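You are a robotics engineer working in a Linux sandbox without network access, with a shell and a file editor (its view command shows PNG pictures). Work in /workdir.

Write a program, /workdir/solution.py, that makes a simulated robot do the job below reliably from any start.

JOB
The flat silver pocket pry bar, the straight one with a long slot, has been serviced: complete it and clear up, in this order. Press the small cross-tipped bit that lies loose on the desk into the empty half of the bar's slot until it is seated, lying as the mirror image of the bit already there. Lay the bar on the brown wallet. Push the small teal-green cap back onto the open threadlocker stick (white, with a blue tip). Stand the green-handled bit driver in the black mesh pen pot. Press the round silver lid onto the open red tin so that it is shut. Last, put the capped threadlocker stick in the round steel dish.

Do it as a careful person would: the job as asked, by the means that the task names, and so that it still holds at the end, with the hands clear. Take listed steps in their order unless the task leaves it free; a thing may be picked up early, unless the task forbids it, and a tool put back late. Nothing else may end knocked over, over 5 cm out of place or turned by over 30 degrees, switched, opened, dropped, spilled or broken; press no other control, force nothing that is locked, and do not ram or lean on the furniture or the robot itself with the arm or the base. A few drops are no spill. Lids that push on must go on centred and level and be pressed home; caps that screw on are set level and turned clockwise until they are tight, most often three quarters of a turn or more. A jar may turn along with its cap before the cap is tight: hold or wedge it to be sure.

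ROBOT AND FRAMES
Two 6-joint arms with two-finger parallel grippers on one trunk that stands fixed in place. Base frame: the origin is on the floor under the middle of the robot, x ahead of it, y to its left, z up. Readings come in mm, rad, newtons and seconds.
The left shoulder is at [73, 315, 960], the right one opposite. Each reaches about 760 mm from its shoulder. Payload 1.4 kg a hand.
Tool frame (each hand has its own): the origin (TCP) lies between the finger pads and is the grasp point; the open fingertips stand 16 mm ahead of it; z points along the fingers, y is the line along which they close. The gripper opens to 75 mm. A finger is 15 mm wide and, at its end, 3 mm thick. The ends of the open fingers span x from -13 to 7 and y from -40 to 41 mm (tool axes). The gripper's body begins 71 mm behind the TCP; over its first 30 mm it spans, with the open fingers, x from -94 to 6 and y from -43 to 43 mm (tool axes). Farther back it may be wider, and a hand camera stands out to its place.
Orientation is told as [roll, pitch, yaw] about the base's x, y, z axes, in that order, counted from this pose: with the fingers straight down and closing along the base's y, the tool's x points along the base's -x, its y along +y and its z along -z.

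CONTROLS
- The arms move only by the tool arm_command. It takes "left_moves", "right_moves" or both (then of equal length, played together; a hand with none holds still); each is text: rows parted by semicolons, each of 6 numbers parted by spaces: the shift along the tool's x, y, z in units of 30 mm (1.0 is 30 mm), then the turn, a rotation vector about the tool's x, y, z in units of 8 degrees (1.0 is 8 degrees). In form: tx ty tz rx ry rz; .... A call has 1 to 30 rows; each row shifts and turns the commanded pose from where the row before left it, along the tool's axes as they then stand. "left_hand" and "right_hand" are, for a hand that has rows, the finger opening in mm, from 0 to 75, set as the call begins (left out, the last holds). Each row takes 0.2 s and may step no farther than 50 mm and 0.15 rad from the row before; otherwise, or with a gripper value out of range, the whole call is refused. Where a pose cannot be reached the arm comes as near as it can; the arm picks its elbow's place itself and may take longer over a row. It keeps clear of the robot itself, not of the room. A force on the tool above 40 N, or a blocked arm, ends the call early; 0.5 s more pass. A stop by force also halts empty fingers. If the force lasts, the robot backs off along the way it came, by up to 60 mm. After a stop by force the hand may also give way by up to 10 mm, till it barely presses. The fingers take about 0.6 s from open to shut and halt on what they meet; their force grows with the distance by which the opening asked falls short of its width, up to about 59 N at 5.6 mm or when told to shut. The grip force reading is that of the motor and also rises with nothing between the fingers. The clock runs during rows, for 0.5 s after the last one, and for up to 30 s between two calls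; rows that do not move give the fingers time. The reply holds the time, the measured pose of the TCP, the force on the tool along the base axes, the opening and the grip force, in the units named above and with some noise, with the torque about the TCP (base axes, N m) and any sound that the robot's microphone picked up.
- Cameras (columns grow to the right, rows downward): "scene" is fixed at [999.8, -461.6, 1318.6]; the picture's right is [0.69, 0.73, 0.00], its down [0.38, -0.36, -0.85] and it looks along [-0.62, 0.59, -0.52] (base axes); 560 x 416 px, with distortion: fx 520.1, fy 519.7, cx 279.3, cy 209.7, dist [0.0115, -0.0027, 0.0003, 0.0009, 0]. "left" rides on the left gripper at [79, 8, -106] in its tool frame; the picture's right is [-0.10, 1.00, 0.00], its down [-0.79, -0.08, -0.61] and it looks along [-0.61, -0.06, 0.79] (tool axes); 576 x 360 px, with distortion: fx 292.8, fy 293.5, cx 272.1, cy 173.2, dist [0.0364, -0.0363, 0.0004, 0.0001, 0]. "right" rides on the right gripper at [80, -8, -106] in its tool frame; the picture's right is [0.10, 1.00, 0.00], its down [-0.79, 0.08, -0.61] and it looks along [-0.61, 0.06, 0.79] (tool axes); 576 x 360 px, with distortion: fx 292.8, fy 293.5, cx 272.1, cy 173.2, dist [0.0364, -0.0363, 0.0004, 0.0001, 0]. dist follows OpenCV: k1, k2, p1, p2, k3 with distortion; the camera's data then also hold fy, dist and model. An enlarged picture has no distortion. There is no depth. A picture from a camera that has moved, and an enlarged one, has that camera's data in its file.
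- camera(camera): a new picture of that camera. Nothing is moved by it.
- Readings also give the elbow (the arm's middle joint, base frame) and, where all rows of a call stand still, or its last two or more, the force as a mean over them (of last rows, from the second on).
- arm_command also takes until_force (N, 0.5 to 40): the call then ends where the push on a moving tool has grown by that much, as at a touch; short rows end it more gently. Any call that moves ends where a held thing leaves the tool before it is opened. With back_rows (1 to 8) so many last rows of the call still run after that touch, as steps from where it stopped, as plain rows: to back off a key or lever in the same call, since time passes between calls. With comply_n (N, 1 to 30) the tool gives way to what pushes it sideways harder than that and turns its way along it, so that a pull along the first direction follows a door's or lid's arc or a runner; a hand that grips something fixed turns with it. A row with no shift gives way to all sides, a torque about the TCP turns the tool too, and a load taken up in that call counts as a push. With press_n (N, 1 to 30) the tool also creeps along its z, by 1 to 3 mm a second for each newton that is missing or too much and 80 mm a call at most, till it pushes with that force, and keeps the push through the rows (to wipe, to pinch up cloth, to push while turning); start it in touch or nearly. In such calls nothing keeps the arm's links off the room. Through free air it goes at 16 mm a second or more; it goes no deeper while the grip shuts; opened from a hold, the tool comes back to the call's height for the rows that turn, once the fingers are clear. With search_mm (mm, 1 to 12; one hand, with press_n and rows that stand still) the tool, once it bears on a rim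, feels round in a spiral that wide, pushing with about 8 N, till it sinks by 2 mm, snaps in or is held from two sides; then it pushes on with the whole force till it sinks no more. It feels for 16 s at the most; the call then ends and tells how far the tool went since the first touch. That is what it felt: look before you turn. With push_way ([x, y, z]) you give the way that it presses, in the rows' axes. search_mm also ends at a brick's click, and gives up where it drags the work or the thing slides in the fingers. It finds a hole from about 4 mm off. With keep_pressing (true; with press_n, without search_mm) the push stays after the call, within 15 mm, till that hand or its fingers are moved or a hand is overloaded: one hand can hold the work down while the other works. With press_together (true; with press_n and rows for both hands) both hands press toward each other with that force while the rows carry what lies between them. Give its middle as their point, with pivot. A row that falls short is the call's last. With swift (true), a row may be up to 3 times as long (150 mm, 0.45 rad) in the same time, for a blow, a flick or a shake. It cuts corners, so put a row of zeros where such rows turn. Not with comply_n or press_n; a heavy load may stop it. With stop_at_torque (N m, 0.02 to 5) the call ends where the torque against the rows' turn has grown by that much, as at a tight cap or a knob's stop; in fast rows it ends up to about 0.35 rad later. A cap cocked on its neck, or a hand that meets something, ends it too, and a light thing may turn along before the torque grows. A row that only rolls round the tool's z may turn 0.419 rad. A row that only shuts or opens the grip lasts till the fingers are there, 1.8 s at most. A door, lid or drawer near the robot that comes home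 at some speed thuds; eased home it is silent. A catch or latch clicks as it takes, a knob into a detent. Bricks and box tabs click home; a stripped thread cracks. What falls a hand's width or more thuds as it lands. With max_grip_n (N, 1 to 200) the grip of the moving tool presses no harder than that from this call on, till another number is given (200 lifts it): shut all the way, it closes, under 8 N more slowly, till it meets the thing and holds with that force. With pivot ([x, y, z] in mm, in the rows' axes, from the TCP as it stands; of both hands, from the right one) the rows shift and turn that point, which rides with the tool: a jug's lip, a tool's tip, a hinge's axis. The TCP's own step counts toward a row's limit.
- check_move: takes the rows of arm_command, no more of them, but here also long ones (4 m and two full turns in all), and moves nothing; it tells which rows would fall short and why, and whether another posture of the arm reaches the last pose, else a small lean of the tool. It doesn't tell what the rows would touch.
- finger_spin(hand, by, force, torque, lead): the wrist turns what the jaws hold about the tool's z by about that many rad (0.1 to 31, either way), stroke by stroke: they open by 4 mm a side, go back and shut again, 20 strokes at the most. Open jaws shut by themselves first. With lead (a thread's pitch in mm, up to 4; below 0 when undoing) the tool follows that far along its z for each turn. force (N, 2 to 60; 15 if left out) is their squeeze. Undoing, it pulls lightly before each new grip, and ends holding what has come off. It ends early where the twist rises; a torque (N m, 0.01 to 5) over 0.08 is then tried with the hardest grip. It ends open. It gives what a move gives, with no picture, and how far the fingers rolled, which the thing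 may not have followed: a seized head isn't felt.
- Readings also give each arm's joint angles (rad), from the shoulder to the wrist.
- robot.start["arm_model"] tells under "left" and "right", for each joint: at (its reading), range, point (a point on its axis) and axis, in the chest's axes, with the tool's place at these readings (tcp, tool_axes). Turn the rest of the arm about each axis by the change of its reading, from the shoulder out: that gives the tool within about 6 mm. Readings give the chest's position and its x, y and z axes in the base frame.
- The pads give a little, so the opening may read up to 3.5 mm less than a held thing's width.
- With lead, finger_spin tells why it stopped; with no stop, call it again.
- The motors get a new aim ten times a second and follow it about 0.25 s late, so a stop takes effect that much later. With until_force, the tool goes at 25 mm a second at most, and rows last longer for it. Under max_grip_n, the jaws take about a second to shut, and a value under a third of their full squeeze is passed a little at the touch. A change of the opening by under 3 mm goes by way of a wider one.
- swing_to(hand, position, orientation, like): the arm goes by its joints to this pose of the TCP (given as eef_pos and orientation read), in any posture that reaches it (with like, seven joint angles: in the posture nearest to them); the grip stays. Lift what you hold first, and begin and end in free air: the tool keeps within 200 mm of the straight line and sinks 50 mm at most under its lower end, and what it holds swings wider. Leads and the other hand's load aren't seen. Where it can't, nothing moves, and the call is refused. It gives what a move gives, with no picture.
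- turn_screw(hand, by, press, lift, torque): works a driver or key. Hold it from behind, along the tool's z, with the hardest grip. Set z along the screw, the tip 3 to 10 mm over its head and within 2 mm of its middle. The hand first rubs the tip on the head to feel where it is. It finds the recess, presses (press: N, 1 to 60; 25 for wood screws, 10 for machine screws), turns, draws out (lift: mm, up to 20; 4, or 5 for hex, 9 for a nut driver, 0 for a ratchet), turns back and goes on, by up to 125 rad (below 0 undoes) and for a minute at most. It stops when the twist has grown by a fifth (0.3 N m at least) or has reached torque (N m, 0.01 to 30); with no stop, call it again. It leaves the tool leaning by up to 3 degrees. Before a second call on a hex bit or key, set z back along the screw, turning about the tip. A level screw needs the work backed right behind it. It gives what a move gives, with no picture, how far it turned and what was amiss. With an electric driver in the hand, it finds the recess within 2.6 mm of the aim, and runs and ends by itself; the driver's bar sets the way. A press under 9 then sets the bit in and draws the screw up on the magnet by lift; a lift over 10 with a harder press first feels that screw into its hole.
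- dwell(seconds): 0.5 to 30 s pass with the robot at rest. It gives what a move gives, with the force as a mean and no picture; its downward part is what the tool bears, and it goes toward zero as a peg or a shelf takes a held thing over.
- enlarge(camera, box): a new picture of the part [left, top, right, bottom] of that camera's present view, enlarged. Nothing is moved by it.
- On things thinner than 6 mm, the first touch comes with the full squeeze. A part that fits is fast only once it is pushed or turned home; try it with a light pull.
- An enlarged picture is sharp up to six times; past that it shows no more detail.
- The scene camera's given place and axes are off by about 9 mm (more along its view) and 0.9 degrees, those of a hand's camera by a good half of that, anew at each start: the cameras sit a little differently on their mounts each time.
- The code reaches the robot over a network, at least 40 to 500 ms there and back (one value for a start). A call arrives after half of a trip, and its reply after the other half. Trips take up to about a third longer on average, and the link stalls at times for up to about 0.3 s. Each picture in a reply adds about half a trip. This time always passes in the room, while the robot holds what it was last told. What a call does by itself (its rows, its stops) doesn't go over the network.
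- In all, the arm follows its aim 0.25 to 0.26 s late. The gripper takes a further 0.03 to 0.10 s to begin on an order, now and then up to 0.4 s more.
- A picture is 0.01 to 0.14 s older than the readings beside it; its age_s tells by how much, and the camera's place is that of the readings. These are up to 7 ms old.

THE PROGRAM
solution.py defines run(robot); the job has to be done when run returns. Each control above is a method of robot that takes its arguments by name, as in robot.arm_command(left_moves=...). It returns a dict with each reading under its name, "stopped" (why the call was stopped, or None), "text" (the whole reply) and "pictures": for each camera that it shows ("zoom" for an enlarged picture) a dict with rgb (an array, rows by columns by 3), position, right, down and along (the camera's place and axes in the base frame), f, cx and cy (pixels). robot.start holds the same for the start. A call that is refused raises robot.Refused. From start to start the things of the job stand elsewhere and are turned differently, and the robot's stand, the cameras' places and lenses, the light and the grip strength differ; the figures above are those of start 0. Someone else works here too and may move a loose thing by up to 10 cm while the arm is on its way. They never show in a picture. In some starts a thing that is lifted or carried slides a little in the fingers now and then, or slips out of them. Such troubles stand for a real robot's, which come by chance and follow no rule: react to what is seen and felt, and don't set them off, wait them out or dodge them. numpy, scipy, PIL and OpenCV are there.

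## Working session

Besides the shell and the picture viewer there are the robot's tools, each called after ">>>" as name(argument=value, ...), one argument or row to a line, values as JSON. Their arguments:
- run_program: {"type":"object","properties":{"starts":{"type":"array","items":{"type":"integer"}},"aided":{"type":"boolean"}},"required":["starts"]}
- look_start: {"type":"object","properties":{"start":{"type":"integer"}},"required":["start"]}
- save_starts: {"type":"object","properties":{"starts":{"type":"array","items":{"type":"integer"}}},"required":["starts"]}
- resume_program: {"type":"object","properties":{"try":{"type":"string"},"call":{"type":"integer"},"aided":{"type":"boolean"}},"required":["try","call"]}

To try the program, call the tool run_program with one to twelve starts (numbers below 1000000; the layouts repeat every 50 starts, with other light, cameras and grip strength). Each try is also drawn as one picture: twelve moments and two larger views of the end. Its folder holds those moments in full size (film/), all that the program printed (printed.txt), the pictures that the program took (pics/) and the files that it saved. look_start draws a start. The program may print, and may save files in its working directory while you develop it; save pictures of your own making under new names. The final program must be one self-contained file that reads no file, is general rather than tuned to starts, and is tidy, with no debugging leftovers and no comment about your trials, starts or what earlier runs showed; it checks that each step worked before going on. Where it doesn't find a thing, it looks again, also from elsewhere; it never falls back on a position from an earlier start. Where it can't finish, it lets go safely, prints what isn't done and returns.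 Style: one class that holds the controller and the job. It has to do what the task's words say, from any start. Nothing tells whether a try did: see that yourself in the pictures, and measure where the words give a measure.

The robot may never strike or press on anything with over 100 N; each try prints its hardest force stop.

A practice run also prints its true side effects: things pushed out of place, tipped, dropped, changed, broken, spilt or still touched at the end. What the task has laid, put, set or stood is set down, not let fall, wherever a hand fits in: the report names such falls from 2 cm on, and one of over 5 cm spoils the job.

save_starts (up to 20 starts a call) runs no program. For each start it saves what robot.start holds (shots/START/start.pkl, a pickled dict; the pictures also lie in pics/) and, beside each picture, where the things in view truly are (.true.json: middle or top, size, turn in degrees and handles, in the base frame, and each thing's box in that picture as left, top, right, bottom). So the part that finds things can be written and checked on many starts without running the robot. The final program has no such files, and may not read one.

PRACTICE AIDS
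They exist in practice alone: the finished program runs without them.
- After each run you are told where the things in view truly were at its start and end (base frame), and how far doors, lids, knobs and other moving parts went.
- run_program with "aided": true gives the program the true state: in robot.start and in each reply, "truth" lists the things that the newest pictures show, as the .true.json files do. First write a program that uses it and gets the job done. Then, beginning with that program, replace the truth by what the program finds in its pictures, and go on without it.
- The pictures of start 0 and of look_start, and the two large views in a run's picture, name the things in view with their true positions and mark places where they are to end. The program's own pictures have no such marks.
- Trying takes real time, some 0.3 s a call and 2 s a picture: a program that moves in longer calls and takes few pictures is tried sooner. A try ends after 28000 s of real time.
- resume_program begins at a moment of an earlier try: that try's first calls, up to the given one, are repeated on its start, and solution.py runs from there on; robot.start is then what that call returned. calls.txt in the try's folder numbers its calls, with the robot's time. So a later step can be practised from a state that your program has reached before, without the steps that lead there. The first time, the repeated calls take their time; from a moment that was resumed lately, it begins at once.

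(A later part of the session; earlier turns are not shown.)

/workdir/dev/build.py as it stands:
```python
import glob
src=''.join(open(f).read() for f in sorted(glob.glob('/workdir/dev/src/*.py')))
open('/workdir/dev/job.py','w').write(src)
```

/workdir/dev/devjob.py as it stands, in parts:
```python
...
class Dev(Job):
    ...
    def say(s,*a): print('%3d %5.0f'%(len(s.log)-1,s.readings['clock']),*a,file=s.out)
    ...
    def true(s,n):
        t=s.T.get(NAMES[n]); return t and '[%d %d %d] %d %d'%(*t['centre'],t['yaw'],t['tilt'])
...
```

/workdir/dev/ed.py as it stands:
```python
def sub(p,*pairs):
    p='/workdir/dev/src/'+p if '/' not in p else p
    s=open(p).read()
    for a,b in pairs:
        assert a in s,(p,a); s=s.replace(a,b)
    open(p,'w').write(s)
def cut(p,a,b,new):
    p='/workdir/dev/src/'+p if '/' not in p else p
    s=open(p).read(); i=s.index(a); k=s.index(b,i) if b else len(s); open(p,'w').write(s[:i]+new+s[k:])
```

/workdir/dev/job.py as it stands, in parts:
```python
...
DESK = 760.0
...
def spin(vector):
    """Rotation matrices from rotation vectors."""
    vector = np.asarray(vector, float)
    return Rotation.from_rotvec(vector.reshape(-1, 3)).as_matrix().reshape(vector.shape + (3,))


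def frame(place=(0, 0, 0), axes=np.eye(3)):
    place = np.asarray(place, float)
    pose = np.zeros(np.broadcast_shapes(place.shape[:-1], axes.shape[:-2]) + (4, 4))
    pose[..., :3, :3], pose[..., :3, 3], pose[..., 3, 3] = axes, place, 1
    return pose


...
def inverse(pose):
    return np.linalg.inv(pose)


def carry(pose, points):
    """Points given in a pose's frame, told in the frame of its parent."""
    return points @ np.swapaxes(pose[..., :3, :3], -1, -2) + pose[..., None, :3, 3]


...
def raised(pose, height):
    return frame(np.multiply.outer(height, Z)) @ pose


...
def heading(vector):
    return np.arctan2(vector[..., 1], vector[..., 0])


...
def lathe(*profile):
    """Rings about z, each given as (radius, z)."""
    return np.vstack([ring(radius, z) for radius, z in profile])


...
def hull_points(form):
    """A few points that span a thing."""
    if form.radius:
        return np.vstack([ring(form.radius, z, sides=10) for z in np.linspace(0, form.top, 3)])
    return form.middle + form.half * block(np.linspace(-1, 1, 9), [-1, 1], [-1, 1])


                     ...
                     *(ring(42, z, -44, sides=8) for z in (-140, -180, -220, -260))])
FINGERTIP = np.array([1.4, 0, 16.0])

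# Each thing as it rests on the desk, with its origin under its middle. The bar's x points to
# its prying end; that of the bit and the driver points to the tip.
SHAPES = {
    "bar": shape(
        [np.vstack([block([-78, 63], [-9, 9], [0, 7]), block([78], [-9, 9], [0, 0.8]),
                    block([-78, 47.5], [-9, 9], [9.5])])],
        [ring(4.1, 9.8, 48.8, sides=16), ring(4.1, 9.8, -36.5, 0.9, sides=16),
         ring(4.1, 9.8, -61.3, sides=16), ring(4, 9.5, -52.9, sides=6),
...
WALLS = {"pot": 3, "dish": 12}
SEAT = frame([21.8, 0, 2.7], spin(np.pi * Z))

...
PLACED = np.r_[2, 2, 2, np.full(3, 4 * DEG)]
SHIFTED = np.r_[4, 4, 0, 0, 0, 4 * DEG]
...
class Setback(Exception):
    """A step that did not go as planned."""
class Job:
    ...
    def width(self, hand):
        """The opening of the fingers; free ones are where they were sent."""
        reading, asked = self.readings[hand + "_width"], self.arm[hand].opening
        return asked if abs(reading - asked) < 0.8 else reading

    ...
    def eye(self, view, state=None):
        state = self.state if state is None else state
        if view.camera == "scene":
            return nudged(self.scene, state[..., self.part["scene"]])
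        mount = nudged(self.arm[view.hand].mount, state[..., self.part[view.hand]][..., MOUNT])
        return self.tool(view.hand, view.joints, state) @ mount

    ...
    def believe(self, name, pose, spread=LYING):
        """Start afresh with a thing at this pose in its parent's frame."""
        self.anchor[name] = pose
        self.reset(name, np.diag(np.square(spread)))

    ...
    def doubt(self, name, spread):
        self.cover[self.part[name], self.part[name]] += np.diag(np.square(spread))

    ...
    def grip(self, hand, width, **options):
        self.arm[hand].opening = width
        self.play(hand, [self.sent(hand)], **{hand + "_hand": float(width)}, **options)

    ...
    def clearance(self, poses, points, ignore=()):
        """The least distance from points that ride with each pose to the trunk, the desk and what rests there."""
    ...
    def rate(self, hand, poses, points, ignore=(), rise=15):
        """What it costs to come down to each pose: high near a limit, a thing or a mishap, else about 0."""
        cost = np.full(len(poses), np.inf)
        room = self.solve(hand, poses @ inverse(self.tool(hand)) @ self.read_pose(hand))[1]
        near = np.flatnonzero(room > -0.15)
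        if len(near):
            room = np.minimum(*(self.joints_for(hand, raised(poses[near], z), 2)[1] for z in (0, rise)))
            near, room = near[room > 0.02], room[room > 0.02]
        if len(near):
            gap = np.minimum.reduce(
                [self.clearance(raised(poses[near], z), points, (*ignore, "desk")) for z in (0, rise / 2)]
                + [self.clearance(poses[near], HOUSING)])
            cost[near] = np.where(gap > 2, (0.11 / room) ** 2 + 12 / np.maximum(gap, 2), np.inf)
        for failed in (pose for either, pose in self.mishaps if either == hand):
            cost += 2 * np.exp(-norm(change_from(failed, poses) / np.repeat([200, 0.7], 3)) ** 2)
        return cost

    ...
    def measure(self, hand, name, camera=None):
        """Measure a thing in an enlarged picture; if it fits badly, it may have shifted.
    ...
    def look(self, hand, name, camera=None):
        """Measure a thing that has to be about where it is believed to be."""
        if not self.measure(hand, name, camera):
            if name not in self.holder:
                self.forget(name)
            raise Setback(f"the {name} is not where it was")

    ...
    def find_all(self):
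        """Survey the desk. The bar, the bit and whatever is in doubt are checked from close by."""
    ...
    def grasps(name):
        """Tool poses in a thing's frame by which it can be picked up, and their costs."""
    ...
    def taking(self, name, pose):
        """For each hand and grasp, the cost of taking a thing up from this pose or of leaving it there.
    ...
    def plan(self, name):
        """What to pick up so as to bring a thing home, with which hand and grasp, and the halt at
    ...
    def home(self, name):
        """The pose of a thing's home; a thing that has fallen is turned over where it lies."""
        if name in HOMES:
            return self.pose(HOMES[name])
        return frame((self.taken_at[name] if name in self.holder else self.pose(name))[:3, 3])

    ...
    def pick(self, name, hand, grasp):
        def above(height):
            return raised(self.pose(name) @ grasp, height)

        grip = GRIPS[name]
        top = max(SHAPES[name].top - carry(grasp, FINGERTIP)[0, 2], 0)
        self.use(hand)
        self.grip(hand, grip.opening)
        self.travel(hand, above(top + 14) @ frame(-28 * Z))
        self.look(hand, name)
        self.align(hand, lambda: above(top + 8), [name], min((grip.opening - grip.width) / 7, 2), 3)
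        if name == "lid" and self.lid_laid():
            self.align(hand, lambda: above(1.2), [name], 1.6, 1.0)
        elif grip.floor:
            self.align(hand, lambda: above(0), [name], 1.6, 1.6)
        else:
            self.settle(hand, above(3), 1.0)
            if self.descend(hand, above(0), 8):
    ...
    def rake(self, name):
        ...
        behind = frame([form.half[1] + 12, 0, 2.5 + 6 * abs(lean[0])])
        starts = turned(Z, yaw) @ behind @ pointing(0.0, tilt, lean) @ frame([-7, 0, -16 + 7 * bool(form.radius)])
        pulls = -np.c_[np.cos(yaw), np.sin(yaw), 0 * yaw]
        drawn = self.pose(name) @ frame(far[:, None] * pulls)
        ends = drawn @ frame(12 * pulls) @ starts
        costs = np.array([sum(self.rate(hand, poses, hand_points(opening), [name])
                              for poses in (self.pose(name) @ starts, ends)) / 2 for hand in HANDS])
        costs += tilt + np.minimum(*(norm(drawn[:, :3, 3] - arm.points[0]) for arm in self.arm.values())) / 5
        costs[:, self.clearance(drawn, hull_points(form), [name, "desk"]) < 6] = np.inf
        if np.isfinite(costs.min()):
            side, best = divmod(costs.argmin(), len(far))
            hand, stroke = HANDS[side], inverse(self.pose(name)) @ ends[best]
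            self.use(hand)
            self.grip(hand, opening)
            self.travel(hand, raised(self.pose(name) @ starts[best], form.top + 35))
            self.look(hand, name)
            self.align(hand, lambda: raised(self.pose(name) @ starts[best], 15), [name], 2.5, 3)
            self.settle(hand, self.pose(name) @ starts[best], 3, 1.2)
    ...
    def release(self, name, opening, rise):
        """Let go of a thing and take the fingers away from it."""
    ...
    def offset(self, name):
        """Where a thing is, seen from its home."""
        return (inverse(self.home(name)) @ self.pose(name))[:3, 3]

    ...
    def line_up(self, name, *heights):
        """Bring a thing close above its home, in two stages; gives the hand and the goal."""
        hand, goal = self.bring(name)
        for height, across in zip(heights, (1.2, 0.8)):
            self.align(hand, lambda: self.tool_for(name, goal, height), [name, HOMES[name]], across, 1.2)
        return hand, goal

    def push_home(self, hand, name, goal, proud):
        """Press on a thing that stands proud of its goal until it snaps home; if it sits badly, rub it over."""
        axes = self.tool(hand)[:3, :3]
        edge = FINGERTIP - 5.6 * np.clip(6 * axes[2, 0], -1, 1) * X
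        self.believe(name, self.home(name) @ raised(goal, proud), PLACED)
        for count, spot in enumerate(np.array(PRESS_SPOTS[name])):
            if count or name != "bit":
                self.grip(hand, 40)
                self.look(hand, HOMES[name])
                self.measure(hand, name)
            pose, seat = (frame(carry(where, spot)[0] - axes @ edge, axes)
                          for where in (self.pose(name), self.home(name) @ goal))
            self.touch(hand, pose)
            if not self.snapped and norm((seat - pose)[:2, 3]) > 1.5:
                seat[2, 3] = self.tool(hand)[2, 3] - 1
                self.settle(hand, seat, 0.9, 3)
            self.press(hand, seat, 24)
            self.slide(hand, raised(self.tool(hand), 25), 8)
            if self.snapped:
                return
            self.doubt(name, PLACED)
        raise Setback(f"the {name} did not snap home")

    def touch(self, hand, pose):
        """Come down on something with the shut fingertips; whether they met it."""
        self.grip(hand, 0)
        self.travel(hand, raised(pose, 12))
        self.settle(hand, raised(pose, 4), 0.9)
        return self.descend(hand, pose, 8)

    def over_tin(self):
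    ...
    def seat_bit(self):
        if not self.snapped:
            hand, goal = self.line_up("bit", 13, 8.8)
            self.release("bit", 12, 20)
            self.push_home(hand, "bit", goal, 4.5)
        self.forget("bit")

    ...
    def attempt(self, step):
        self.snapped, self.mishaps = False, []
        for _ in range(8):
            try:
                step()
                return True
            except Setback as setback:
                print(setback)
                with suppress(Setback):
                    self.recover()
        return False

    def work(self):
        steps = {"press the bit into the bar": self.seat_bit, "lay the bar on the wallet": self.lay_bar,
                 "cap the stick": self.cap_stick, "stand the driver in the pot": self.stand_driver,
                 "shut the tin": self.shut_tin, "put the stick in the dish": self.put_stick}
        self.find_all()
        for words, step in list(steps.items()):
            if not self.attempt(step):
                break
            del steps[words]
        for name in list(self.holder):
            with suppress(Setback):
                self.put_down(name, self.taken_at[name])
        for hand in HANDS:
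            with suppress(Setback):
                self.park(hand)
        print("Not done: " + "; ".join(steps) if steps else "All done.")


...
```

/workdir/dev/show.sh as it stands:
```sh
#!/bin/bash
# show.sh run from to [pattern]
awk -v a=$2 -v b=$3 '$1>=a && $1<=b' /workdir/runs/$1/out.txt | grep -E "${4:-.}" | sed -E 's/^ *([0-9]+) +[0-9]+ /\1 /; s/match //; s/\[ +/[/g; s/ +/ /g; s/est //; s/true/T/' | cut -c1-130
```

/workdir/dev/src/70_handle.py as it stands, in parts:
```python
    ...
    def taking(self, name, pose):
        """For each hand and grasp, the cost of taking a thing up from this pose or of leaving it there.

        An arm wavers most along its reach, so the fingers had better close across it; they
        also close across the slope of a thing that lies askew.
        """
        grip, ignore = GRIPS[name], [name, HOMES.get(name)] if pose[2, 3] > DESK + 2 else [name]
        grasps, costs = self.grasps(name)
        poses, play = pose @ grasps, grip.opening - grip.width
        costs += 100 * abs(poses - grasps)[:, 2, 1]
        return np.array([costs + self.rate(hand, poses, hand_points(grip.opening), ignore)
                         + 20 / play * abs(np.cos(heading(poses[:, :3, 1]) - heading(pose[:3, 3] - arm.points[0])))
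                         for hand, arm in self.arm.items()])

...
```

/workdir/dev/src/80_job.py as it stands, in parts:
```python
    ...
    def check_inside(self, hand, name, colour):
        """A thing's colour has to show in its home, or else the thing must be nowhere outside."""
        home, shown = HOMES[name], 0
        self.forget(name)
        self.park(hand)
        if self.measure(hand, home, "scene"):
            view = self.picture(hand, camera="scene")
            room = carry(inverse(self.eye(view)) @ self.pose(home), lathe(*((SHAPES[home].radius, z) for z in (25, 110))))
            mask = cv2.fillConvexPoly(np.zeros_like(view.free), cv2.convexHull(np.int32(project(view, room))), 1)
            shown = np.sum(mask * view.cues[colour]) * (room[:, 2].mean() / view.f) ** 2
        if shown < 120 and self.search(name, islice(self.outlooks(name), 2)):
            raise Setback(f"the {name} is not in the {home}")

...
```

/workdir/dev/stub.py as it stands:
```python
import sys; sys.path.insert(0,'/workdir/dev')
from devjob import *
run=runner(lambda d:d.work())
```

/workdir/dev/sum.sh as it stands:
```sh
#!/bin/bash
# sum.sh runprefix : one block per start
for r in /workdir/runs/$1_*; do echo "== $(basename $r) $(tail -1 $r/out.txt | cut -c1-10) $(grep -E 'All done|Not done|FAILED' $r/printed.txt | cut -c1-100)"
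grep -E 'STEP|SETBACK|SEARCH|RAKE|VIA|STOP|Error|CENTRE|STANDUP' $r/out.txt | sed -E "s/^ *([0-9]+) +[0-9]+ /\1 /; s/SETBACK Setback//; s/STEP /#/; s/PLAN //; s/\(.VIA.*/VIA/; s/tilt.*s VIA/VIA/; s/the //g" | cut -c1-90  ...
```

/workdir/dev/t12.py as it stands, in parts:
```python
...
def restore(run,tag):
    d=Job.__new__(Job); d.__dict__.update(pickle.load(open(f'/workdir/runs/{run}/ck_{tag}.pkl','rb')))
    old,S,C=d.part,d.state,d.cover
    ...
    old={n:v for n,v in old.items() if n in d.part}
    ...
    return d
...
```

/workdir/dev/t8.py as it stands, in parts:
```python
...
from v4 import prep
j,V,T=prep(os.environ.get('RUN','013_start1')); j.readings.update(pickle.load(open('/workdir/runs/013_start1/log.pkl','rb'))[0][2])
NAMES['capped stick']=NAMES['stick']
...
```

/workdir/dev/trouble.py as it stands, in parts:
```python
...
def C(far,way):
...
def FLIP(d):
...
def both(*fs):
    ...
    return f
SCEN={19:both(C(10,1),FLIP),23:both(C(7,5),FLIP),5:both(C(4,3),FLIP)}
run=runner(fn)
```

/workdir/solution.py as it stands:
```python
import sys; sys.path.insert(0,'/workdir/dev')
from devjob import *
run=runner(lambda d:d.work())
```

```bash
cd /workdir/dev; python - <<'E'
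from ed import *
sub('20_shapes.py',('SEAT = frame([21.8, 0, 2.7]','SEAT = frame([22.4, 0, 2.7]'),
 ('FINGERTIP = np.array([1.4, 0, 16.0])\n','FINGERTIP = np.array([1.4, 0, 16.0])\nSIGHT = np.linspace([80, 0, -106], FINGERTIP, 16)\n'))
sub('50_move.py',('''        """What it costs to come down to each pose: high near a limit, a thing or a mishap, else about 0."""''',
 '''        """What it costs to come down to each pose.

        The cost is high near a limit, a thing or a mishap, or where the camera's sight is barred; else about 0.
        """'''),
 ('''            cost[near] = np.where(gap > 2, (0.11 / room) ** 2 + 12 / np.maximum(gap, 2), np.inf)
''','''            blind = self.clearance(poses[near], SIGHT, (*ignore, "desk")) < 4
            cost[near] = np.where(gap > 2, (0.11 / room) ** 2 + 12 / np.maximum(gap, 2) + 4 * blind, np.inf)
'''))
sub('70_handle.py',('''            self.grip(hand, grip.opening)
            self.doubt(name, SHIFTED)
''','''            self.grip(hand, np.clip(self.width(hand) + 14, grip.opening, 75))
            self.doubt(name, SHIFTED)
'''),
('''        costs[:, self.clearance(drawn, hull_points(form), [name, "desk"]) < 6] = np.inf
''','''        gaps = [self.clearance(poses, hull_points(form), [name, "desk"]) for poses in (self.pose(name)[None], drawn)]
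        costs[:, np.minimum(*gaps) < 6] = np.inf
'''),
('''            if self.snapped:
                return
            self.doubt(name, PLACED)
        raise Setback(f"the {name} did not snap home")
''','''            if self.snapped:
                return
            self.doubt(name, PLACED)
        if name == "bit" and self.offset(name)[0] < 19:
            self.sink_bit()
        raise Setback(f"the {name} did not snap home")

    def sink_bit(self):
        """A bit that lies too far forward has dipped through the slot, and stays there when the bar is set aside."""
        pose = self.pose("bit")
        self.believe("bit", frame([*pose[:2, 3], DESK], spin(heading(pose[:3, 0]) * Z)))
'''))
sub('80_job.py',('for _ in range(8):\n            try:','for _ in range(12):\n            try:'))
sub('/workdir/dev/trouble.py',("SCEN={19:both(C(10,1),FLIP),23:both(C(7,5),FLIP),5:both(C(4,3),FLIP)}",'''def SUNK(x):
    def f(d):
        def step():
            if not hasattr(d,'sunken'):
                job.SEAT[0,3]=x; hand,goal=d.line_up('bit',13,8.8); d.sunken=1; d.release('bit',12,20); job.SEAT[0,3]=22.4; goal=frame([22.4-x,0,0])@goal
                d.say('lies',d.true('bit'),d.true('bar')); d.push_home(hand,'bit',goal,4.5); return
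            d.seat_bit()
        d.attempt(step)
    return f
SCEN={32:SUNK(17.5),23:SUNK(17),5:SUNK(16)}'''))
E
python build.py; cd /tmp/w; python /workdir/dev/t8.py > /workdir/dev/b.txt 2>&1; grep -E 'VIA|NONE' /workdir/dev/b.txt; echo; grep -E 'VIA|NONE' /workdir/dev/a.txt | cut -c1-150; awk 'length>120' /workdir/dev/job.py; python -m pyflakes /workdir/dev/job.py
```

```text
0 bit:l 15 bar:l 20 dri:r 0 VIA driver[10. 28.]-45(4s) lid:l 10 cap:l 50 5.5s
2 bit:l 17 VIA bar[-70.  -5.]45(14s) then l 15 True bar:l 15 cap:l 21 dri:l 15 VIA driver[  43. -112.]0(5s) lid:l 5 cap:r 40 23.4s
3 bit:l 0 bar:l 0 cap:r 33 dri:l 10 VIA driver[ 34. 115.]0(11s) lid:l 0 cap:l 50 14.0s
4 bit:l 15 bar:l 20 cap:r 45 dri:r 10 VIA driver[ 28. -10.]-90(7s) cap:l 50 9.2s
6 bit:l 8 VIA bar[-70.  -6.]0(14s) then l 0 True bar:l 0 dri:l 10 VIA driver[  61. -104.]0(7s) lid:l 0 cap:r 25 23.9s
7 bit:l 26 VIA bar[-70.  -6.]45(18s) then l 15 True bar:l 20 cap:r 0 dri:l 20 VIA driver[ 20. -23.]-135(16s) lid:l 0 cap:r 40 38.0s
9 bit:l 0 bar:l 30 cap:r 24 dri:r 20 VIA driver[ 7. 29.]-45(3s) lid:l 5 cap:r 60 6.8s
12 bit:l 5 bar:l 35 cap:r 39 dri:r 10 VIA driver[-16.  25.]45(15s) lid:l 5 cap:l 55 17.8s
13 bit:l 20 bar:l 20 cap:l 48 dri:r 30 VIA driver[ 18. -24.]45(9s) lid:l 0 cap:l 60 12.6s
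14 bit:l 5 bar:l 5 cap:r 30 dri:l 40 VIA driver[ 9. 29.]-90(4s) lid:r 25 cap:l 45 8.1s
17 bit:l 0 bar:l 30 cap:r 30 dri:r 10 VIA driver[30. -5.]90(6s) lid:l 5 cap:l 55 9.5s
18 bit:l 0 bar:l 5 cap:r 15 dri:r 10 VIA driver[-5. 30.]-45(3s) lid:r 20 cap:l 35 6.9s
20 bit:l 15 bar:l 30 cap:r 27 dri:l 20 VIA driver[-2. 30.]45(4s) lid:l 15 cap:l 55 6.9s
22 bit:l 5 bar:l 31 cap:r 30 dri:r 0 VIA driver[28. 11.]-45(4s) lid:l 5 cap:r 35 9.2s
24 bit:l 5 bar:l 20 cap:r 39 dri:r 10 VIA driver[-3. 30.]-45(2s) lid:l 5 cap:l 55 5.5s
28 bit:l 0 bar:l 15 cap:r 33 dri:r 0 VIA driver[10. 28.]135(7s) lid:r 15 cap:l 45 10.7s
29 bit:l 0 bar:l 5 cap:r 24 dri:r 30 VIA driver[ 6. 29.]45(5s) lid:r 15 cap:r 55 7.9s
30 bit:l 5 bar:l 20 cap:r 30 dri:r 10 VIA driver[11. 28.]45(3s) lid:l 15 cap:l 60 11.5s
31 bit:l 0 bar:l 15 cap:r 21 dri:r 0 VIA driver[ 5. 30.]-45(2s) lid:l 5 cap:r 50 5.6s
33 bit:l 5 bar:l 5 cap:r 18 dri:r 0 VIA driver[70.  6.]-180(7s) lid:l 10 cap:l 35 9.7s
38 bit:l 15 bar:l 35 cap:r 39 dri:r 10 VIA driver[13. 27.]45(3s) lid:l 0 cap:r 55 4.7s
            room = carry(inverse(self.eye(view)) @ self.pose(home), lathe(*((SHAPES[home].radius, z) for z in (25, 110))))
python3.13: No module named pyflakes
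```

```bash
cd /tmp/w; sed 's/^j,V,T=prep/job.SIGHT[:]=[0,0,-250]\nj,V,T=prep/' /workdir/dev/t8.py > /workdir/dev/t8b.py; nproc; for k in 0 1 2 3; do python /workdir/dev/t8b.py $(seq $((k*10)) $((k*10+9))) > a$k.txt 2>&1 & done; wait; cat a0.txt a1.txt a2.txt a3.txt > /workdir/dev/a.txt; cl(){ sed -E 's/\([0-9]+s\)//g; s/ [0-9.]+s$//' $1; }; diff <(cl /workdir/dev/a.txt) <(cl /workdir/dev/b.txt) | grep '^[<>]'
```

```text
2
< 5 bit:l 0 bar:l 5 cap:r 15 dri:r 10 lid:r 20 cap:l 40
< 6 bit:l 8 VIA bar[-70.  -6.]0 then l 0 True bar:l 0 dri:l 20 VIA driver[13. 27.]-45 lid:l 0 cap:r 25
< 7 bit:l 26 VIA bar[-70.  -6.]45 then l 15 True bar:l 20 cap:r 0 dri:r 20 VIA driver[29. -7.]90 lid:l 0 cap:r 40
> 5 bit:l 0 bar:l 5 cap:r 15 dri:r 20 lid:r 20 cap:l 40
> 6 bit:l 8 VIA bar[-70.  -6.]0 then l 0 True bar:l 0 dri:l 10 VIA driver[  61. -104.]0 lid:l 0 cap:r 25
> 7 bit:l 26 VIA bar[-70.  -6.]45 then l 15 True bar:l 20 cap:r 0 dri:l 20 VIA driver[ 20. -23.]-135 lid:l 0 cap:r 40
< 9 bit:l 0 bar:l 30 cap:r 24 dri:r 20 VIA driver[ 7. 29.]44 lid:l 5 cap:r 60
< 10 bit:l 0 bar:l 5 cap:r 27 dri:r 10 lid:l 10 cap:l 45
< 11 bit:l 0 bar:l 25 cap:r 27 dri:r 10 lid:r 30 cap:l 55
< 12 bit:l 5 bar:l 35 cap:r 39 dri:r 10 VIA driver[14. 27.]45 lid:l 5 cap:l 55
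> 9 bit:l 0 bar:l 30 cap:r 24 dri:r 20 VIA driver[ 7. 29.]-45 lid:l 5 cap:r 60
> 10 bit:l 0 bar:l 5 cap:r 27 dri:r 30 lid:l 10 cap:l 45
> 11 bit:l 0 bar:l 25 cap:r 27 dri:r 30 lid:r 30 cap:l 55
> 12 bit:l 5 bar:l 35 cap:r 39 dri:r 10 VIA driver[-16.  25.]45 lid:l 5 cap:l 55
< 18 bit:l 0 bar:l 5 cap:r 15 dri:r 18 lid:r 20 cap:l 35
> 18 bit:l 0 bar:l 5 cap:r 15 dri:r 10 VIA driver[-5. 30.]-45 lid:r 20 cap:l 35
< 20 bit:l 15 bar:l 30 cap:r 27 dri:r 0 lid:l 15 cap:l 55
> 20 bit:l 15 bar:l 30 cap:r 27 dri:l 20 VIA driver[-2. 30.]45 lid:l 15 cap:l 55
< 22 bit:l 5 bar:l 31 cap:r 30 dri:r 0 lid:l 5 cap:r 35
> 22 bit:l 5 bar:l 31 cap:r 30 dri:r 0 VIA driver[28. 11.]-45 lid:l 5 cap:r 35
< 26 bit:l 5 bar:l 20 cap:r 27 dri:r 10 lid:r 15 cap:r 55
< 27 bit:l 10 bar:l 20 cap:r 36 dri:r 20 lid:l 5 cap:r 65
< 28 bit:l 0 bar:l 15 cap:r 33 dri:r 0 lid:r 15 cap:l 45
> 26 bit:l 5 bar:l 20 cap:r 27 dri:r 20 lid:r 15 cap:r 55
> 27 bit:l 10 bar:l 20 cap:r 36 dri:r 30 lid:l 5 cap:r 65
> 28 bit:l 0 bar:l 15 cap:r 33 dri:r 0 VIA driver[10. 28.]135 lid:r 15 cap:l 45
< 32 bit:l 5 bar:l 25 cap:r 27 dri:r 10 lid:r 25 cap:r 55
< 33 bit:l 5 bar:l 5 cap:r 18 dri:r 0 lid:l 10 cap:l 35
< 34 bit:l 25 bar:l 30 cap:r 54 dri:r 10 lid:l 20 cap:l 55
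< 35 bit:l 0 bar:l 25 cap:r 24 dri:r 10 lid:r 25 cap:r 55
< 36 bit:l 10 bar:l 30 cap:r 42 dri:r 10 cap:l 50
< 37 bit:l 20 bar:l 20 cap:r 48 dri:r 20 lid:l 10 cap:l 50
> 32 bit:l 5 bar:l 25 cap:r 27 dri:r 30 lid:r 25 cap:r 55
> 33 bit:l 5 bar:l 5 cap:r 18 dri:r 0 VIA driver[70.  6.]-180 lid:l 10 cap:l 35
> 34 bit:l 25 bar:l 30 cap:r 54 dri:r 30 lid:l 20 cap:l 55
> 35 bit:l 0 bar:l 25 cap:r 24 dri:r 30 lid:r 25 cap:r 55
> 36 bit:l 10 bar:l 30 cap:r 42 dri:r 30 cap:l 50
> 37 bit:l 20 bar:l 20 cap:r 48 dri:r 30 lid:l 10 cap:l 50
< 39 bit:l 5 bar:l 15 cap:r 36 dri:r 10 lid:l 5 cap:l 55
> 39 bit:l 5 bar:l 15 cap:r 36 dri:r 30 lid:l 5 cap:l 55
```

```bash
cd /workdir/dev; python - <<'E'
from ed import *
sub('50_move.py',('''        """What it costs to come down to each pose.

        The cost is high near a limit, a thing or a mishap, or where the camera's sight is barred; else about 0.
        """''','''        """What it costs to come down to each pose: high near a limit, a thing or a mishap, else about 0."""'''),
 ('''            blind = self.clearance(poses[near], SIGHT, (*ignore, "desk")) < 4
            cost[near] = np.where(gap > 2, (0.11 / room) ** 2 + 12 / np.maximum(gap, 2) + 4 * blind, np.inf)
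''','''            cost[near] = np.where(gap > 2, (0.11 / room) ** 2 + 12 / np.maximum(gap, 2), np.inf)
'''))
sub('70_handle.py',('''        also close across the slope of a thing that lies askew.
''','''        also close across the slope of a thing that lies askew. Nothing should bar the camera's sight.
'''),
('''        costs += 100 * abs(poses - grasps)[:, 2, 1]
''','''        costs += 100 * abs(poses - grasps)[:, 2, 1] + 4 * (self.clearance(poses, SIGHT, [*ignore, "desk"]) < 4)
'''))
sub('80_job.py',('''            room = carry(inverse(self.eye(view)) @ self.pose(home), lathe(*((SHAPES[home].radius, z) for z in (25, 110))))
''','''            room = lathe(*((SHAPES[home].radius, z) for z in (25, 110)))
            room = carry(inverse(self.eye(view)) @ self.pose(home), room)
'''))
E
python build.py; cd /tmp/w; python /workdir/dev/t8.py 37 34 36 13 20 ; grep -E '^(37|34|36|13|20) ' /workdir/dev/a.txt; cd /workdir; printf 'import sys; sys.path.insert(0,"/workdir/dev")\nfrom trouble import *\n' > solution.py; grep -n "^SCEN" dev/trouble.py
```

```text
37 bit:l 20 bar:l 20 cap:r 48 dri:r 20 lid:l 10 cap:l 50 3.4s
34 bit:l 25 bar:l 30 cap:r 54 dri:r 10 lid:l 20 cap:l 55 21.6s
36 bit:l 10 bar:l 30 cap:r 42 dri:r 10 cap:l 50 3.6s
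13 bit:l 20 bar:l 20 cap:l 48 dri:r 30 VIA driver[ 18. -24.]45(3s) lid:l 0 cap:l 60 6.3s
20 bit:l 15 bar:l 30 cap:r 27 dri:r 0 lid:l 15 cap:l 55 4.3s
13 bit:l 20 bar:l 20 cap:l 48 dri:r 30 VIA driver[ 18. -24.]45(7s) lid:l 0 cap:l 60 13.1s
20 bit:l 15 bar:l 30 cap:r 27 dri:r 0 lid:l 15 cap:l 55 9.4s
34 bit:l 25 bar:l 30 cap:r 54 dri:r 10 lid:l 20 cap:l 55 45.3s
36 bit:l 10 bar:l 30 cap:r 42 dri:r 10 cap:l 50 7.3s
37 bit:l 20 bar:l 20 cap:r 48 dri:r 20 lid:l 10 cap:l 50 7.6s
97:SCEN={32:SUNK(17.5),23:SUNK(17),5:SUNK(16)}
```

```bash
cd /tmp/w; cat > /workdir/dev/t14.py <<'E'
from t12 import *
j=restore('037_start37','cap_stick'); G,_=j.grasps('cap'); c=j.taking('cap',j.pose('cap')); P=j.pose('cap')@G
print({n:j.pose(n)[:2,3].round() for n in j.anchor})
s=j.clearance(P,SIGHT,['cap','desk'])
for h in (0,1):
    for g in np.argsort(c[h])[:8]: print(h,round(c[h,g],1),'tilt',round(np.arccos(-G[g][2,2])/DEG),'yaw',round(heading(P[g][:3,2])/DEG),'sight',round(s[g]),'z',G[g][2,3].round())
m,h,g,v=j.plan('cap'); print(m,h,round(heading((j.pose(m)@g)[:3,2])/DEG),v)
E
python /workdir/dev/t14.py
```

```text
{'cap': array([644.,  10.]), 'stick': array([571., -31.]), 'tin': array([516.,  82.]), 'lid': array([312., 141.]), 'dish': array([691., 102.]), 'pot': array([ 717., -141.]), 'driver': array([449.,   6.]), 'bar': array([630., 242.]), 'wallet': array([631., 244.])}
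0 inf tilt 0 yaw 9 sight 29 z 22.0
0 inf tilt 3 yaw 0 sight 29 z 22.0
0 inf tilt 6 yaw -1 sight 29 z 22.0
0 inf tilt 9 yaw -1 sight 28 z 22.0
0 inf tilt 12 yaw -1 sight 28 z 22.0
0 inf tilt 15 yaw -1 sight 28 z 22.0
0 inf tilt 18 yaw -1 sight 28 z 22.0
0 inf tilt 21 yaw -1 sight 28 z 22.0
1 5.9 tilt 51 yaw 44 sight 12 z 24.0
1 7.0 tilt 51 yaw 44 sight 12 z 28.0
1 8.6 tilt 48 yaw 29 sight -5 z 20.0
1 9.0 tilt 51 yaw 29 sight -6 z 24.0
1 9.2 tilt 48 yaw 29 sight -5 z 24.0
1 9.5 tilt 51 yaw 29 sight -6 z 28.0
1 10.6 tilt 48 yaw 29 sight -5 z 28.0
1 10.6 tilt 54 yaw 44 sight 12 z 28.0
cap right 44 None
```

>>> run_program(
  starts=[32,5],
  aided=true,
)

```text
start 32: the program ran to its end; ended at 226 s after 132 calls; force stops 0; side effects: none; picture: runs/038_start32/film.png
truly, at the start (base frame, mm): pocket pry bar middle [506.0, 293.0, 764.0], turned -47.0 degrees; wallet middle [583.0, 175.0, 769.0], turned -136.0 degrees; threadlocker stick middle [396.0, -31.0, 794.0], turned 149.0 degrees; magnetic bit handle middle [446.0, -137.0, 771.0], turned 105.0 degrees; pen pot middle [629.0, -304.0, 809.0], turned -56.0 degrees; lever-lid tin middle [505.0, 4.0, 789.0], turned 46.0 degrees; steel parts dish middle [731.0, -51.0, 781.0], turned 114.0 degrees; socket-end screw middle [464.0, 338.0, 767.0], turned -47.0 degrees; notch screw middle [481.0, 321.0, 767.0], turned -47.0 degrees; pry bar cover plate middle [497.0, 302.0, 768.0], turned -47.0 degrees; flat bit middle [498.0, 301.0, 766.0], turned -47.0 degrees; tip-end screw middle [539.0, 258.0, 767.0], turned -47.0 degrees; cross bit middle [434.0, 165.0, 763.0], turned -45.0 degrees; tin lid middle [346.0, 106.0, 764.0], turned -45.0 degrees; threadlocker cap middle [597.0, -110.0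, 772.0], turned -45.0 degrees; vernier calliper middle [99.0, 526.0, 763.0], turned -45.0 degrees
truly, at the end (base frame, mm): pocket pry bar middle [506.0, 293.0, 764.0], turned -47.0 degrees; wallet middle [583.0, 175.0, 769.0], turned -136.0 degrees; threadlocker stick middle [396.0, -31.0, 794.0], turned 149.0 degrees; magnetic bit handle middle [446.0, -137.0, 771.0], turned 105.0 degrees; pen pot middle [629.0, -304.0, 809.0], turned -56.0 degrees; lever-lid tin middle [505.0, 4.0, 789.0], turned 46.0 degrees; steel parts dish middle [731.0, -51.0, 781.0], turned 114.0 degrees; pry bar cover plate middle [497.0, 302.0, 768.0], turned -47.0 degrees; flat bit middle [498.0, 301.0, 766.0], turned -47.0 degrees; vernier calliper middle [99.0, 526.0, 763.0], turned -45.0 degrees; cross bit middle [519.0, 279.0, 765.0], turned -47.0 degrees; calliper slide middle [74.0, 568.0, 764.0], slid to -0.0 (shut 0.0, open 100.0); polishing cloth middle [424.0, 821.0, 761.0]; tin lid middle [346.0, 106.0, 764.0], turned -45.0 degrees; kitchen scale middle [84.0, 798.0, 769.0], turned -43.0 degrees
truly, parts that move: calliper slide slides from 0 (shut) to 100 (open) mm: -0 at the start, -0 to -0 on the way, -0 at the end

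start 5: the program ran to its end; ended at 209 s after 143 calls; force stops 0; side effects: none; picture: runs/038_start5/film.png
truly, at the start (base frame, mm): pocket pry bar middle [412.0, 341.0, 764.0], turned -47.0 degrees; wallet middle [491.0, 156.0, 769.0], turned 43.0 degrees; threadlocker stick middle [431.0, -137.0, 794.0], turned -91.0 degrees; magnetic bit handle middle [370.0, -69.0, 771.0], turned 139.0 degrees; pen pot middle [606.0, -231.0, 809.0], turned -53.0 degrees; lever-lid tin middle [309.0, 84.0, 789.0], turned 139.0 degrees; steel parts dish middle [591.0, 24.0, 781.0], turned 42.0 degrees; tip-end screw middle [445.0, 305.0, 767.0], turned -47.0 degrees; pry bar cover plate middle [403.0, 350.0, 768.0], turned -47.0 degrees; flat bit middle [404.0, 349.0, 766.0], turned -47.0 degrees; notch screw middle [387.0, 368.0, 767.0], turned -47.0 degrees; socket-end screw middle [370.0, 386.0, 767.0], turned -47.0 degrees; cross bit middle [341.0, 214.0, 763.0], turned -45.0 degrees; tin lid middle [276.0, 177.0, 764.0], turned -45.0 degrees; threadlocker cap middle [503.0, -62.0, 772.0], turned -45.0 degrees; wristwatch middle [743.0, 474.0, 765.0], turned -48.0 degrees
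truly, at the end (base frame, mm): pocket pry bar middle [414.0, 339.0, 764.0], turned -47.0 degrees; wallet middle [491.0, 156.0, 769.0], turned 43.0 degrees; threadlocker stick middle [431.0, -137.0, 794.0], turned -91.0 degrees; magnetic bit handle middle [370.0, -69.0, 771.0], turned 139.0 degrees; pen pot middle [606.0, -231.0, 809.0], turned -53.0 degrees; lever-lid tin middle [309.0, 84.0, 789.0], turned 139.0 degrees; steel parts dish middle [591.0, 24.0, 781.0], turned 42.0 degrees; socket-end screw middle [372.0, 384.0, 767.0], turned -47.0 degrees; pry bar cover plate middle [405.0, 348.0, 768.0], turned -47.0 degrees; flat bit middle [406.0, 347.0, 766.0], turned -47.0 degrees; cross bit middle [427.0, 324.0, 765.0], turned -47.0 degrees; bunch of keys middle [629.0, 615.0, 763.0], turned -15.0 degrees; tin lid middle [276.0, 177.0, 764.0], turned -45.0 degrees; vernier calliper middle [6.0, 574.0, 763.0], turned -45.0 degrees; calliper slide middle [-19.0, 616.0, 764.0], slid to -0.0 (shut 0.0, open 100.0)
truly, parts that move: calliper slide slides from 0 (shut) to 100 (open) mm: -0 at the start, -0 to -0 on the way, -0 at the end
```

```bash
cd /workdir; dev/sum.sh 038; for s in 32 5; do echo; dev/show.sh 038_start$s 60 150 'RELEASE|lies|bit sc|SOUND|SETB|PLAN|press' | tail -16; done
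```

```text
== 038_start32 129   217  
33 #step;
== 038_start5 140   200  
33 #step;

60 RELEASE bit [17.4 -0.1 12.1]
63 lies [516 282 764] -47 9 [506 293 764] -47 0
77 press None
81 l f1050 bit sc0.58 q0.58 sh0.94 su8 [515.9 280.6 767.6] 130 4 T [516 282 764] -48 9
81 l f1050 bit sc0.55 q0.53 sh0.94 su6 [514.9 281.9 769.2] 132 9 T [516 282 764] -48 9
106 press None
110 l f1112 bit sc0.63 q0.54 sh0.94 su1 [516.1 279. 768.4] 133 5 T [517 280 764] -47 10
110 l f1112 bit sc0.60 q0.51 sh0.94 su0 [516.4 278.6 767.5] 133 4 T [517 280 764] -47 10
122 SOUND snap
129 press None

60 l f1302 bit sc0.67 q0.67 sh0.64 su0 [421.6 326.3 773.6] 133 0 T [422 329 775] -48 2
60 l f1302 bit sc0.67 q0.71 sh0.65 su0 [421.9 325.9 772.9] 133 2 T [422 329 775] -48 2
61 RELEASE bit [15.9 -0.2 11. ]
64 lies [421 330 764] -45 8 [412 341 764] -47 0
79 press None
83 l f1025 bit sc0.61 q0.43 sh0.94 su11 [421.7 325.9 765.7] 135 4 T [421 330 764] -45 8
83 l f1025 bit sc0.60 q0.54 sh0.94 su6 [419.6 328.3 769.5] 133 8 T [421 330 764] -45 8
99 press None
103 l f1098 bit sc0.68 q0.58 sh0.95 su2 [421.3 326.7 771.2] 133 9 T [424 328 764] -47 10
103 l f1098 bit sc0.63 q0.59 sh0.94 su1 [421.7 325.9 769.5] 134 9 T [424 328 764] -47 10
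123 press None
127 l f1057 bit sc0.68 q0.64 sh0.94 su3 [422.9 325.2 773.3] 133 11 T [426 326 764] -46 11
127 l f1057 bit sc0.64 q0.63 sh0.94 su1 [423.1 324.9 772.5] 133 12 T [426 326 764] -46 11
138 SOUND snap
140 press None
```

```bash
cd /workdir/dev; python - <<'E'
from ed import *
sub('/workdir/dev/trouble.py',("""d.say('lies',d.true('bit'),d.true('bar')); d.push_home(hand,'bit',goal,4.5); return""",
"""d.say('lies',d.true('bit'),d.true('bar')); d.believe('bit',d.home('bit')@raised(frame([x-22.4,0,0])@goal,2),PLACED); d.grip(hand,40); d.look(hand,'bar'); d.measure(hand,'bit'); d.sink_bit(); raise Setback('forced')"""))
E
cat ../solution.py
```

```text
import sys; sys.path.insert(0,"/workdir/dev")
from trouble import *
```

>>> run_program(
  starts=[32,5],
  aided=true,
)

```text
start 32: the program ran to its end; ended at 231 s after 129 calls; force stops 0; side effects: none; picture: runs/039_start32/film.png
truly, at the start (base frame, mm): pocket pry bar middle [506.0, 293.0, 764.0], turned -47.0 degrees; wallet middle [583.0, 175.0, 769.0], turned -136.0 degrees; threadlocker stick middle [396.0, -31.0, 794.0], turned 149.0 degrees; magnetic bit handle middle [446.0, -137.0, 771.0], turned 105.0 degrees; pen pot middle [629.0, -304.0, 809.0], turned -56.0 degrees; lever-lid tin middle [505.0, 4.0, 789.0], turned 46.0 degrees; steel parts dish middle [731.0, -51.0, 781.0], turned 114.0 degrees; socket-end screw middle [464.0, 338.0, 767.0], turned -47.0 degrees; notch screw middle [481.0, 321.0, 767.0], turned -47.0 degrees; pry bar cover plate middle [497.0, 302.0, 768.0], turned -47.0 degrees; flat bit middle [498.0, 301.0, 766.0], turned -47.0 degrees; tip-end screw middle [539.0, 258.0, 767.0], turned -47.0 degrees; cross bit middle [434.0, 165.0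, 763.0], turned -45.0 degrees; tin lid middle [346.0, 106.0, 764.0], turned -45.0 degrees; threadlocker cap middle [597.0, -110.0, 772.0], turned -45.0 degrees; vernier calliper middle [99.0, 526.0, 763.0], turned -45.0 degrees
truly, at the end (base frame, mm): pocket pry bar middle [458.0, 242.0, 764.0], turned 88.0 degrees; wallet middle [583.0, 175.0, 769.0], turned -136.0 degrees; threadlocker stick middle [396.0, -31.0, 794.0], turned 149.0 degrees; magnetic bit handle middle [446.0, -137.0, 771.0], turned 105.0 degrees; pen pot middle [629.0, -304.0, 809.0], turned -56.0 degrees; lever-lid tin middle [505.0, 4.0, 789.0], turned 46.0 degrees; steel parts dish middle [731.0, -51.0, 781.0], turned 114.0 degrees; tip-end screw middle [460.0, 290.0, 767.0], turned 88.0 degrees; vernier calliper middle [99.0, 526.0, 763.0], turned -45.0 degrees; cross bit middle [459.0, 263.0, 766.0], turned 88.0 degrees; calliper slide middle [74.0, 568.0, 764.0], slid to -0.0 (shut 0.0, open 100.0); flat bit middle [458.0, 231.0, 766.0], turned 88.0 degrees; pry bar cover plate middle [458.0, 230.0, 768.0], turned 88.0 degrees; polishing cloth middle [424.0, 821.0, 761.0]; tin lid middle [346.0, 106.0, 764.0], turned -45.0 degrees; kitchen scale middle [84.0, 798.0, 769.0], turned -43.0 degrees
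truly, parts that move: calliper slide slides from 0 (shut) to 100 (open) mm: -0 at the start, -0 to -0 on the way, -0 at the end
forced

start 5: the program ran to its end; ended at 200 s after 132 calls; force stops 0; side effects: none; picture: runs/039_start5/film.png
truly, at the start (base frame, mm): pocket pry bar middle [412.0, 341.0, 764.0], turned -47.0 degrees; wallet middle [491.0, 156.0, 769.0], turned 43.0 degrees; threadlocker stick middle [431.0, -137.0, 794.0], turned -91.0 degrees; magnetic bit handle middle [370.0, -69.0, 771.0], turned 139.0 degrees; pen pot middle [606.0, -231.0, 809.0], turned -53.0 degrees; lever-lid tin middle [309.0, 84.0, 789.0], turned 139.0 degrees; steel parts dish middle [591.0, 24.0, 781.0], turned 42.0 degrees; tip-end screw middle [445.0, 305.0, 767.0], turned -47.0 degrees; pry bar cover plate middle [403.0, 350.0, 768.0], turned -47.0 degrees; flat bit middle [404.0, 349.0, 766.0], turned -47.0 degrees; notch screw middle [387.0, 368.0, 767.0], turned -47.0 degrees; socket-end screw middle [370.0, 386.0, 767.0], turned -47.0 degrees; cross bit middle [341.0, 214.0, 763.0], turned -45.0 degrees; tin lid middle [276.0, 177.0, 764.0], turned -45.0 degrees; threadlocker cap middle [503.0, -62.0, 772.0], turned -45.0 degrees; wristwatch middle [743.0, 474.0, 765.0], turned -48.0 degrees
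truly, at the end (base frame, mm): pocket pry bar middle [363.0, 288.0, 764.0], turned 88.0 degrees; wallet middle [491.0, 156.0, 769.0], turned 43.0 degrees; threadlocker stick middle [431.0, -137.0, 794.0], turned -91.0 degrees; magnetic bit handle middle [370.0, -69.0, 771.0], turned 139.0 degrees; pen pot middle [606.0, -231.0, 809.0], turned -53.0 degrees; lever-lid tin middle [309.0, 84.0, 789.0], turned 139.0 degrees; steel parts dish middle [591.0, 24.0, 781.0], turned 42.0 degrees; tip-end screw middle [365.0, 337.0, 767.0], turned 88.0 degrees; cross bit middle [364.0, 310.0, 766.0], turned 88.0 degrees; flat bit middle [363.0, 277.0, 766.0], turned 88.0 degrees; pry bar cover plate middle [363.0, 276.0, 768.0], turned 88.0 degrees; socket-end screw middle [361.0, 227.0, 767.0], turned 88.0 degrees; bunch of keys middle [629.0, 615.0, 763.0], turned -15.0 degrees; tin lid middle [276.0, 177.0, 764.0], turned -45.0 degrees; vernier calliper middle [6.0, 574.0, 763.0], turned -45.0 degrees; calliper slide middle [-19.0, 616.0, 764.0], slid to -0.0 (shut 0.0, open 100.0)
truly, parts that move: calliper slide slides from 0 (shut) to 100 (open) mm: -0 at the start, -0 to -0 on the way, -0 at the end
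forced
```

```bash
cd /workdir; cat dev/build.py; python dev/build.py; python - <<'E'
import ast,re
s=open('/workdir/dev/job.py').read(); t=ast.parse(s)
names=[]
for n in ast.walk(t):
    if isinstance(n,(ast.FunctionDef,ast.ClassDef)): names.append(n.name)
    if isinstance(n,(ast.Import,ast.ImportFrom)): names+= [a.asname or a.name for a in n.names]
for n in t.body:
    if isinstance(n,ast.Assign): names+=[m.id for k in n.targets for m in ast.walk(k) if isinstance(m,ast.Name)]
print([n for n in names if len(re.findall(r'\b'+n+r'\b',s))<2])
attrs=set(re.findall(r'\.(\w+)\b',s)); print([a for a in attrs if len(re.findall(r'\b'+a+r'\b',s))<2 and not a[0].isdigit()])
for f in ast.walk(t):
    if isinstance(f,ast.FunctionDef):
        st={m.id for m in ast.walk(f) if isinstance(m,ast.Name) and isinstance(m.ctx,ast.Store)}|{a.arg for a in f.args.args}
        ld={m.id for m in ast.walk(f) if isinstance(m,ast.Name) and isinstance(m.ctx,ast.Load)}
        if st-ld-{'_','self'}: print(f.name,st-ld-{'_','self'})
L=s.split('\n')
for i,l in enumerate(L):
    if l.lstrip().startswith('# ---'): print(i,[x=='' for x in L[i-2:i+2]],l[-25:])
print(len(L),max(map(len,L)),s.count('\n\n\n\n'))
E
grep -n '#' dev/job.py | grep -v -- '-----' | cut -c1-130 | head -30; cp dev/stub.py solution.py
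```

```text
import glob
src=''.join(open(f).read() for f in sorted(glob.glob('/workdir/dev/src/*.py')))
open('/workdir/dev/job.py','w').write(src)
['run', '__init__']
['distanceTransform', 'dot', 'ptp', 'transform', 'INTER_CUBIC', 'tensordot', 'indices', 'reduce', 'stop', 'initUndistortRectifyMap', 'add', 'as_rotvec', 'isfinite', 'zeros_like', 'lib', 'merge', 'lstsq', 'einsum', 'hypot', 'blur', 'equations', 'TM_CCORR', 'argsort', 'tobytes', 'dilate', 'trace', 'cholesky', 'uint8', 'stride_tricks', 'meshgrid', 'tan', 'flatnonzero', 'DIST_L2', 'tile', 'subtract', 'WARP_INVERSE_MAP', 'from_rotvec', 'svd', 'arccos', 'searchsorted', 'warpPerspective', 'update', 'unique', 'broadcast_shapes', 'from_euler', 'CV_32FC1', 'matchTemplate']
grip_of {'tilts', 'floor', 'force', 'rise', 'depth', 'ease', 'width', 'leans', 'opening', 'spots'}
sightings {'score'}
follow {'row'}
placing {'_setting'}
34 [True, True, False, True] ---------------- geometry
211 [True, True, False, True] -------------- the things
379 [True, True, False, True] --------------- the robot
436 [False, True, False, True] -------------- kinematics
529 [False, True, False, True] -------------- the filter
636 [False, True, False, True] -------- fitting outlines
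822 [False, True, False, True] --------------- searching
888 [False, False, False, True] ------------------ moving
1062 [False, True, False, True] ---------------- planning
1108 [False, True, False, True] ----------------- looking
1323 [False, False, False, True] ---------------- handling
1635 [False, True, False, True] ----------------- joining
1725 [False, True, False, True] ----------------- the job
1848 119 0
30:# The chart: a picture of the desk from straight above, in which things are searched for.
257:# Each thing as it rests on the desk, with its origin under its middle. The bar's x points to
258:# its prying end; that of the bit and the driver points to the tip.
296:# How things may come to rest after a fall. A fallen one lies with its foot toward x.
312:# What gives each thing away on the chart: a cue within, or an edge along, a level outline.
344:# Postures from which each hand's camera sees its side of the desk.
375:# Where to press on a thing that does not snap home at once.
382:# The state of the filter. For each arm: offsets and gravity flex of the joints, the pose of
383:# its foot and of its camera, and a small error that belongs to the present posture alone. Then
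384:# come the poses of the scene camera and of each thing, and the "glance": the error of a single
385:# fit to a single picture.
403:# The joints: their play, how far a command has to lead them to break loose and to keep them
404:# going, how much one jog scatters, and their stiffness in N mm per rad.
```

```bash
cd /workdir/dev; for f in 45_find 60_look; do echo >> src/$f.py; done; python - <<'E'
from ed import *
sub('80_job.py',('        self.find_all()\n        for words','        self.attempt(self.find_all)\n        for words'),
 ('            except Setback as setback:\n                print(setback)\n                with suppress(Setback):','            except (Setback, self.robot.Refused) as setback:\n                print(setback)\n                with suppress(Setback):'))
E
python build.py; python -c "import ast;ast.parse(open('job.py').read())"; grep -n -B3 -E -- '-- (moving|handling)' job.py; cat ../solution.py
```

```text
887-        self.accept(best[1])
888-        self.anchor.clear()
889-
890:    # ------------------------------------------------------------ moving
--
1323-            if name in self.anchor:
1324-                self.watch("left", name)
1325-
1326:    # ------------------------------------------------------------ handling
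import sys; sys.path.insert(0,'/workdir/dev')
from devjob import *
run=runner(lambda d:d.work())
```

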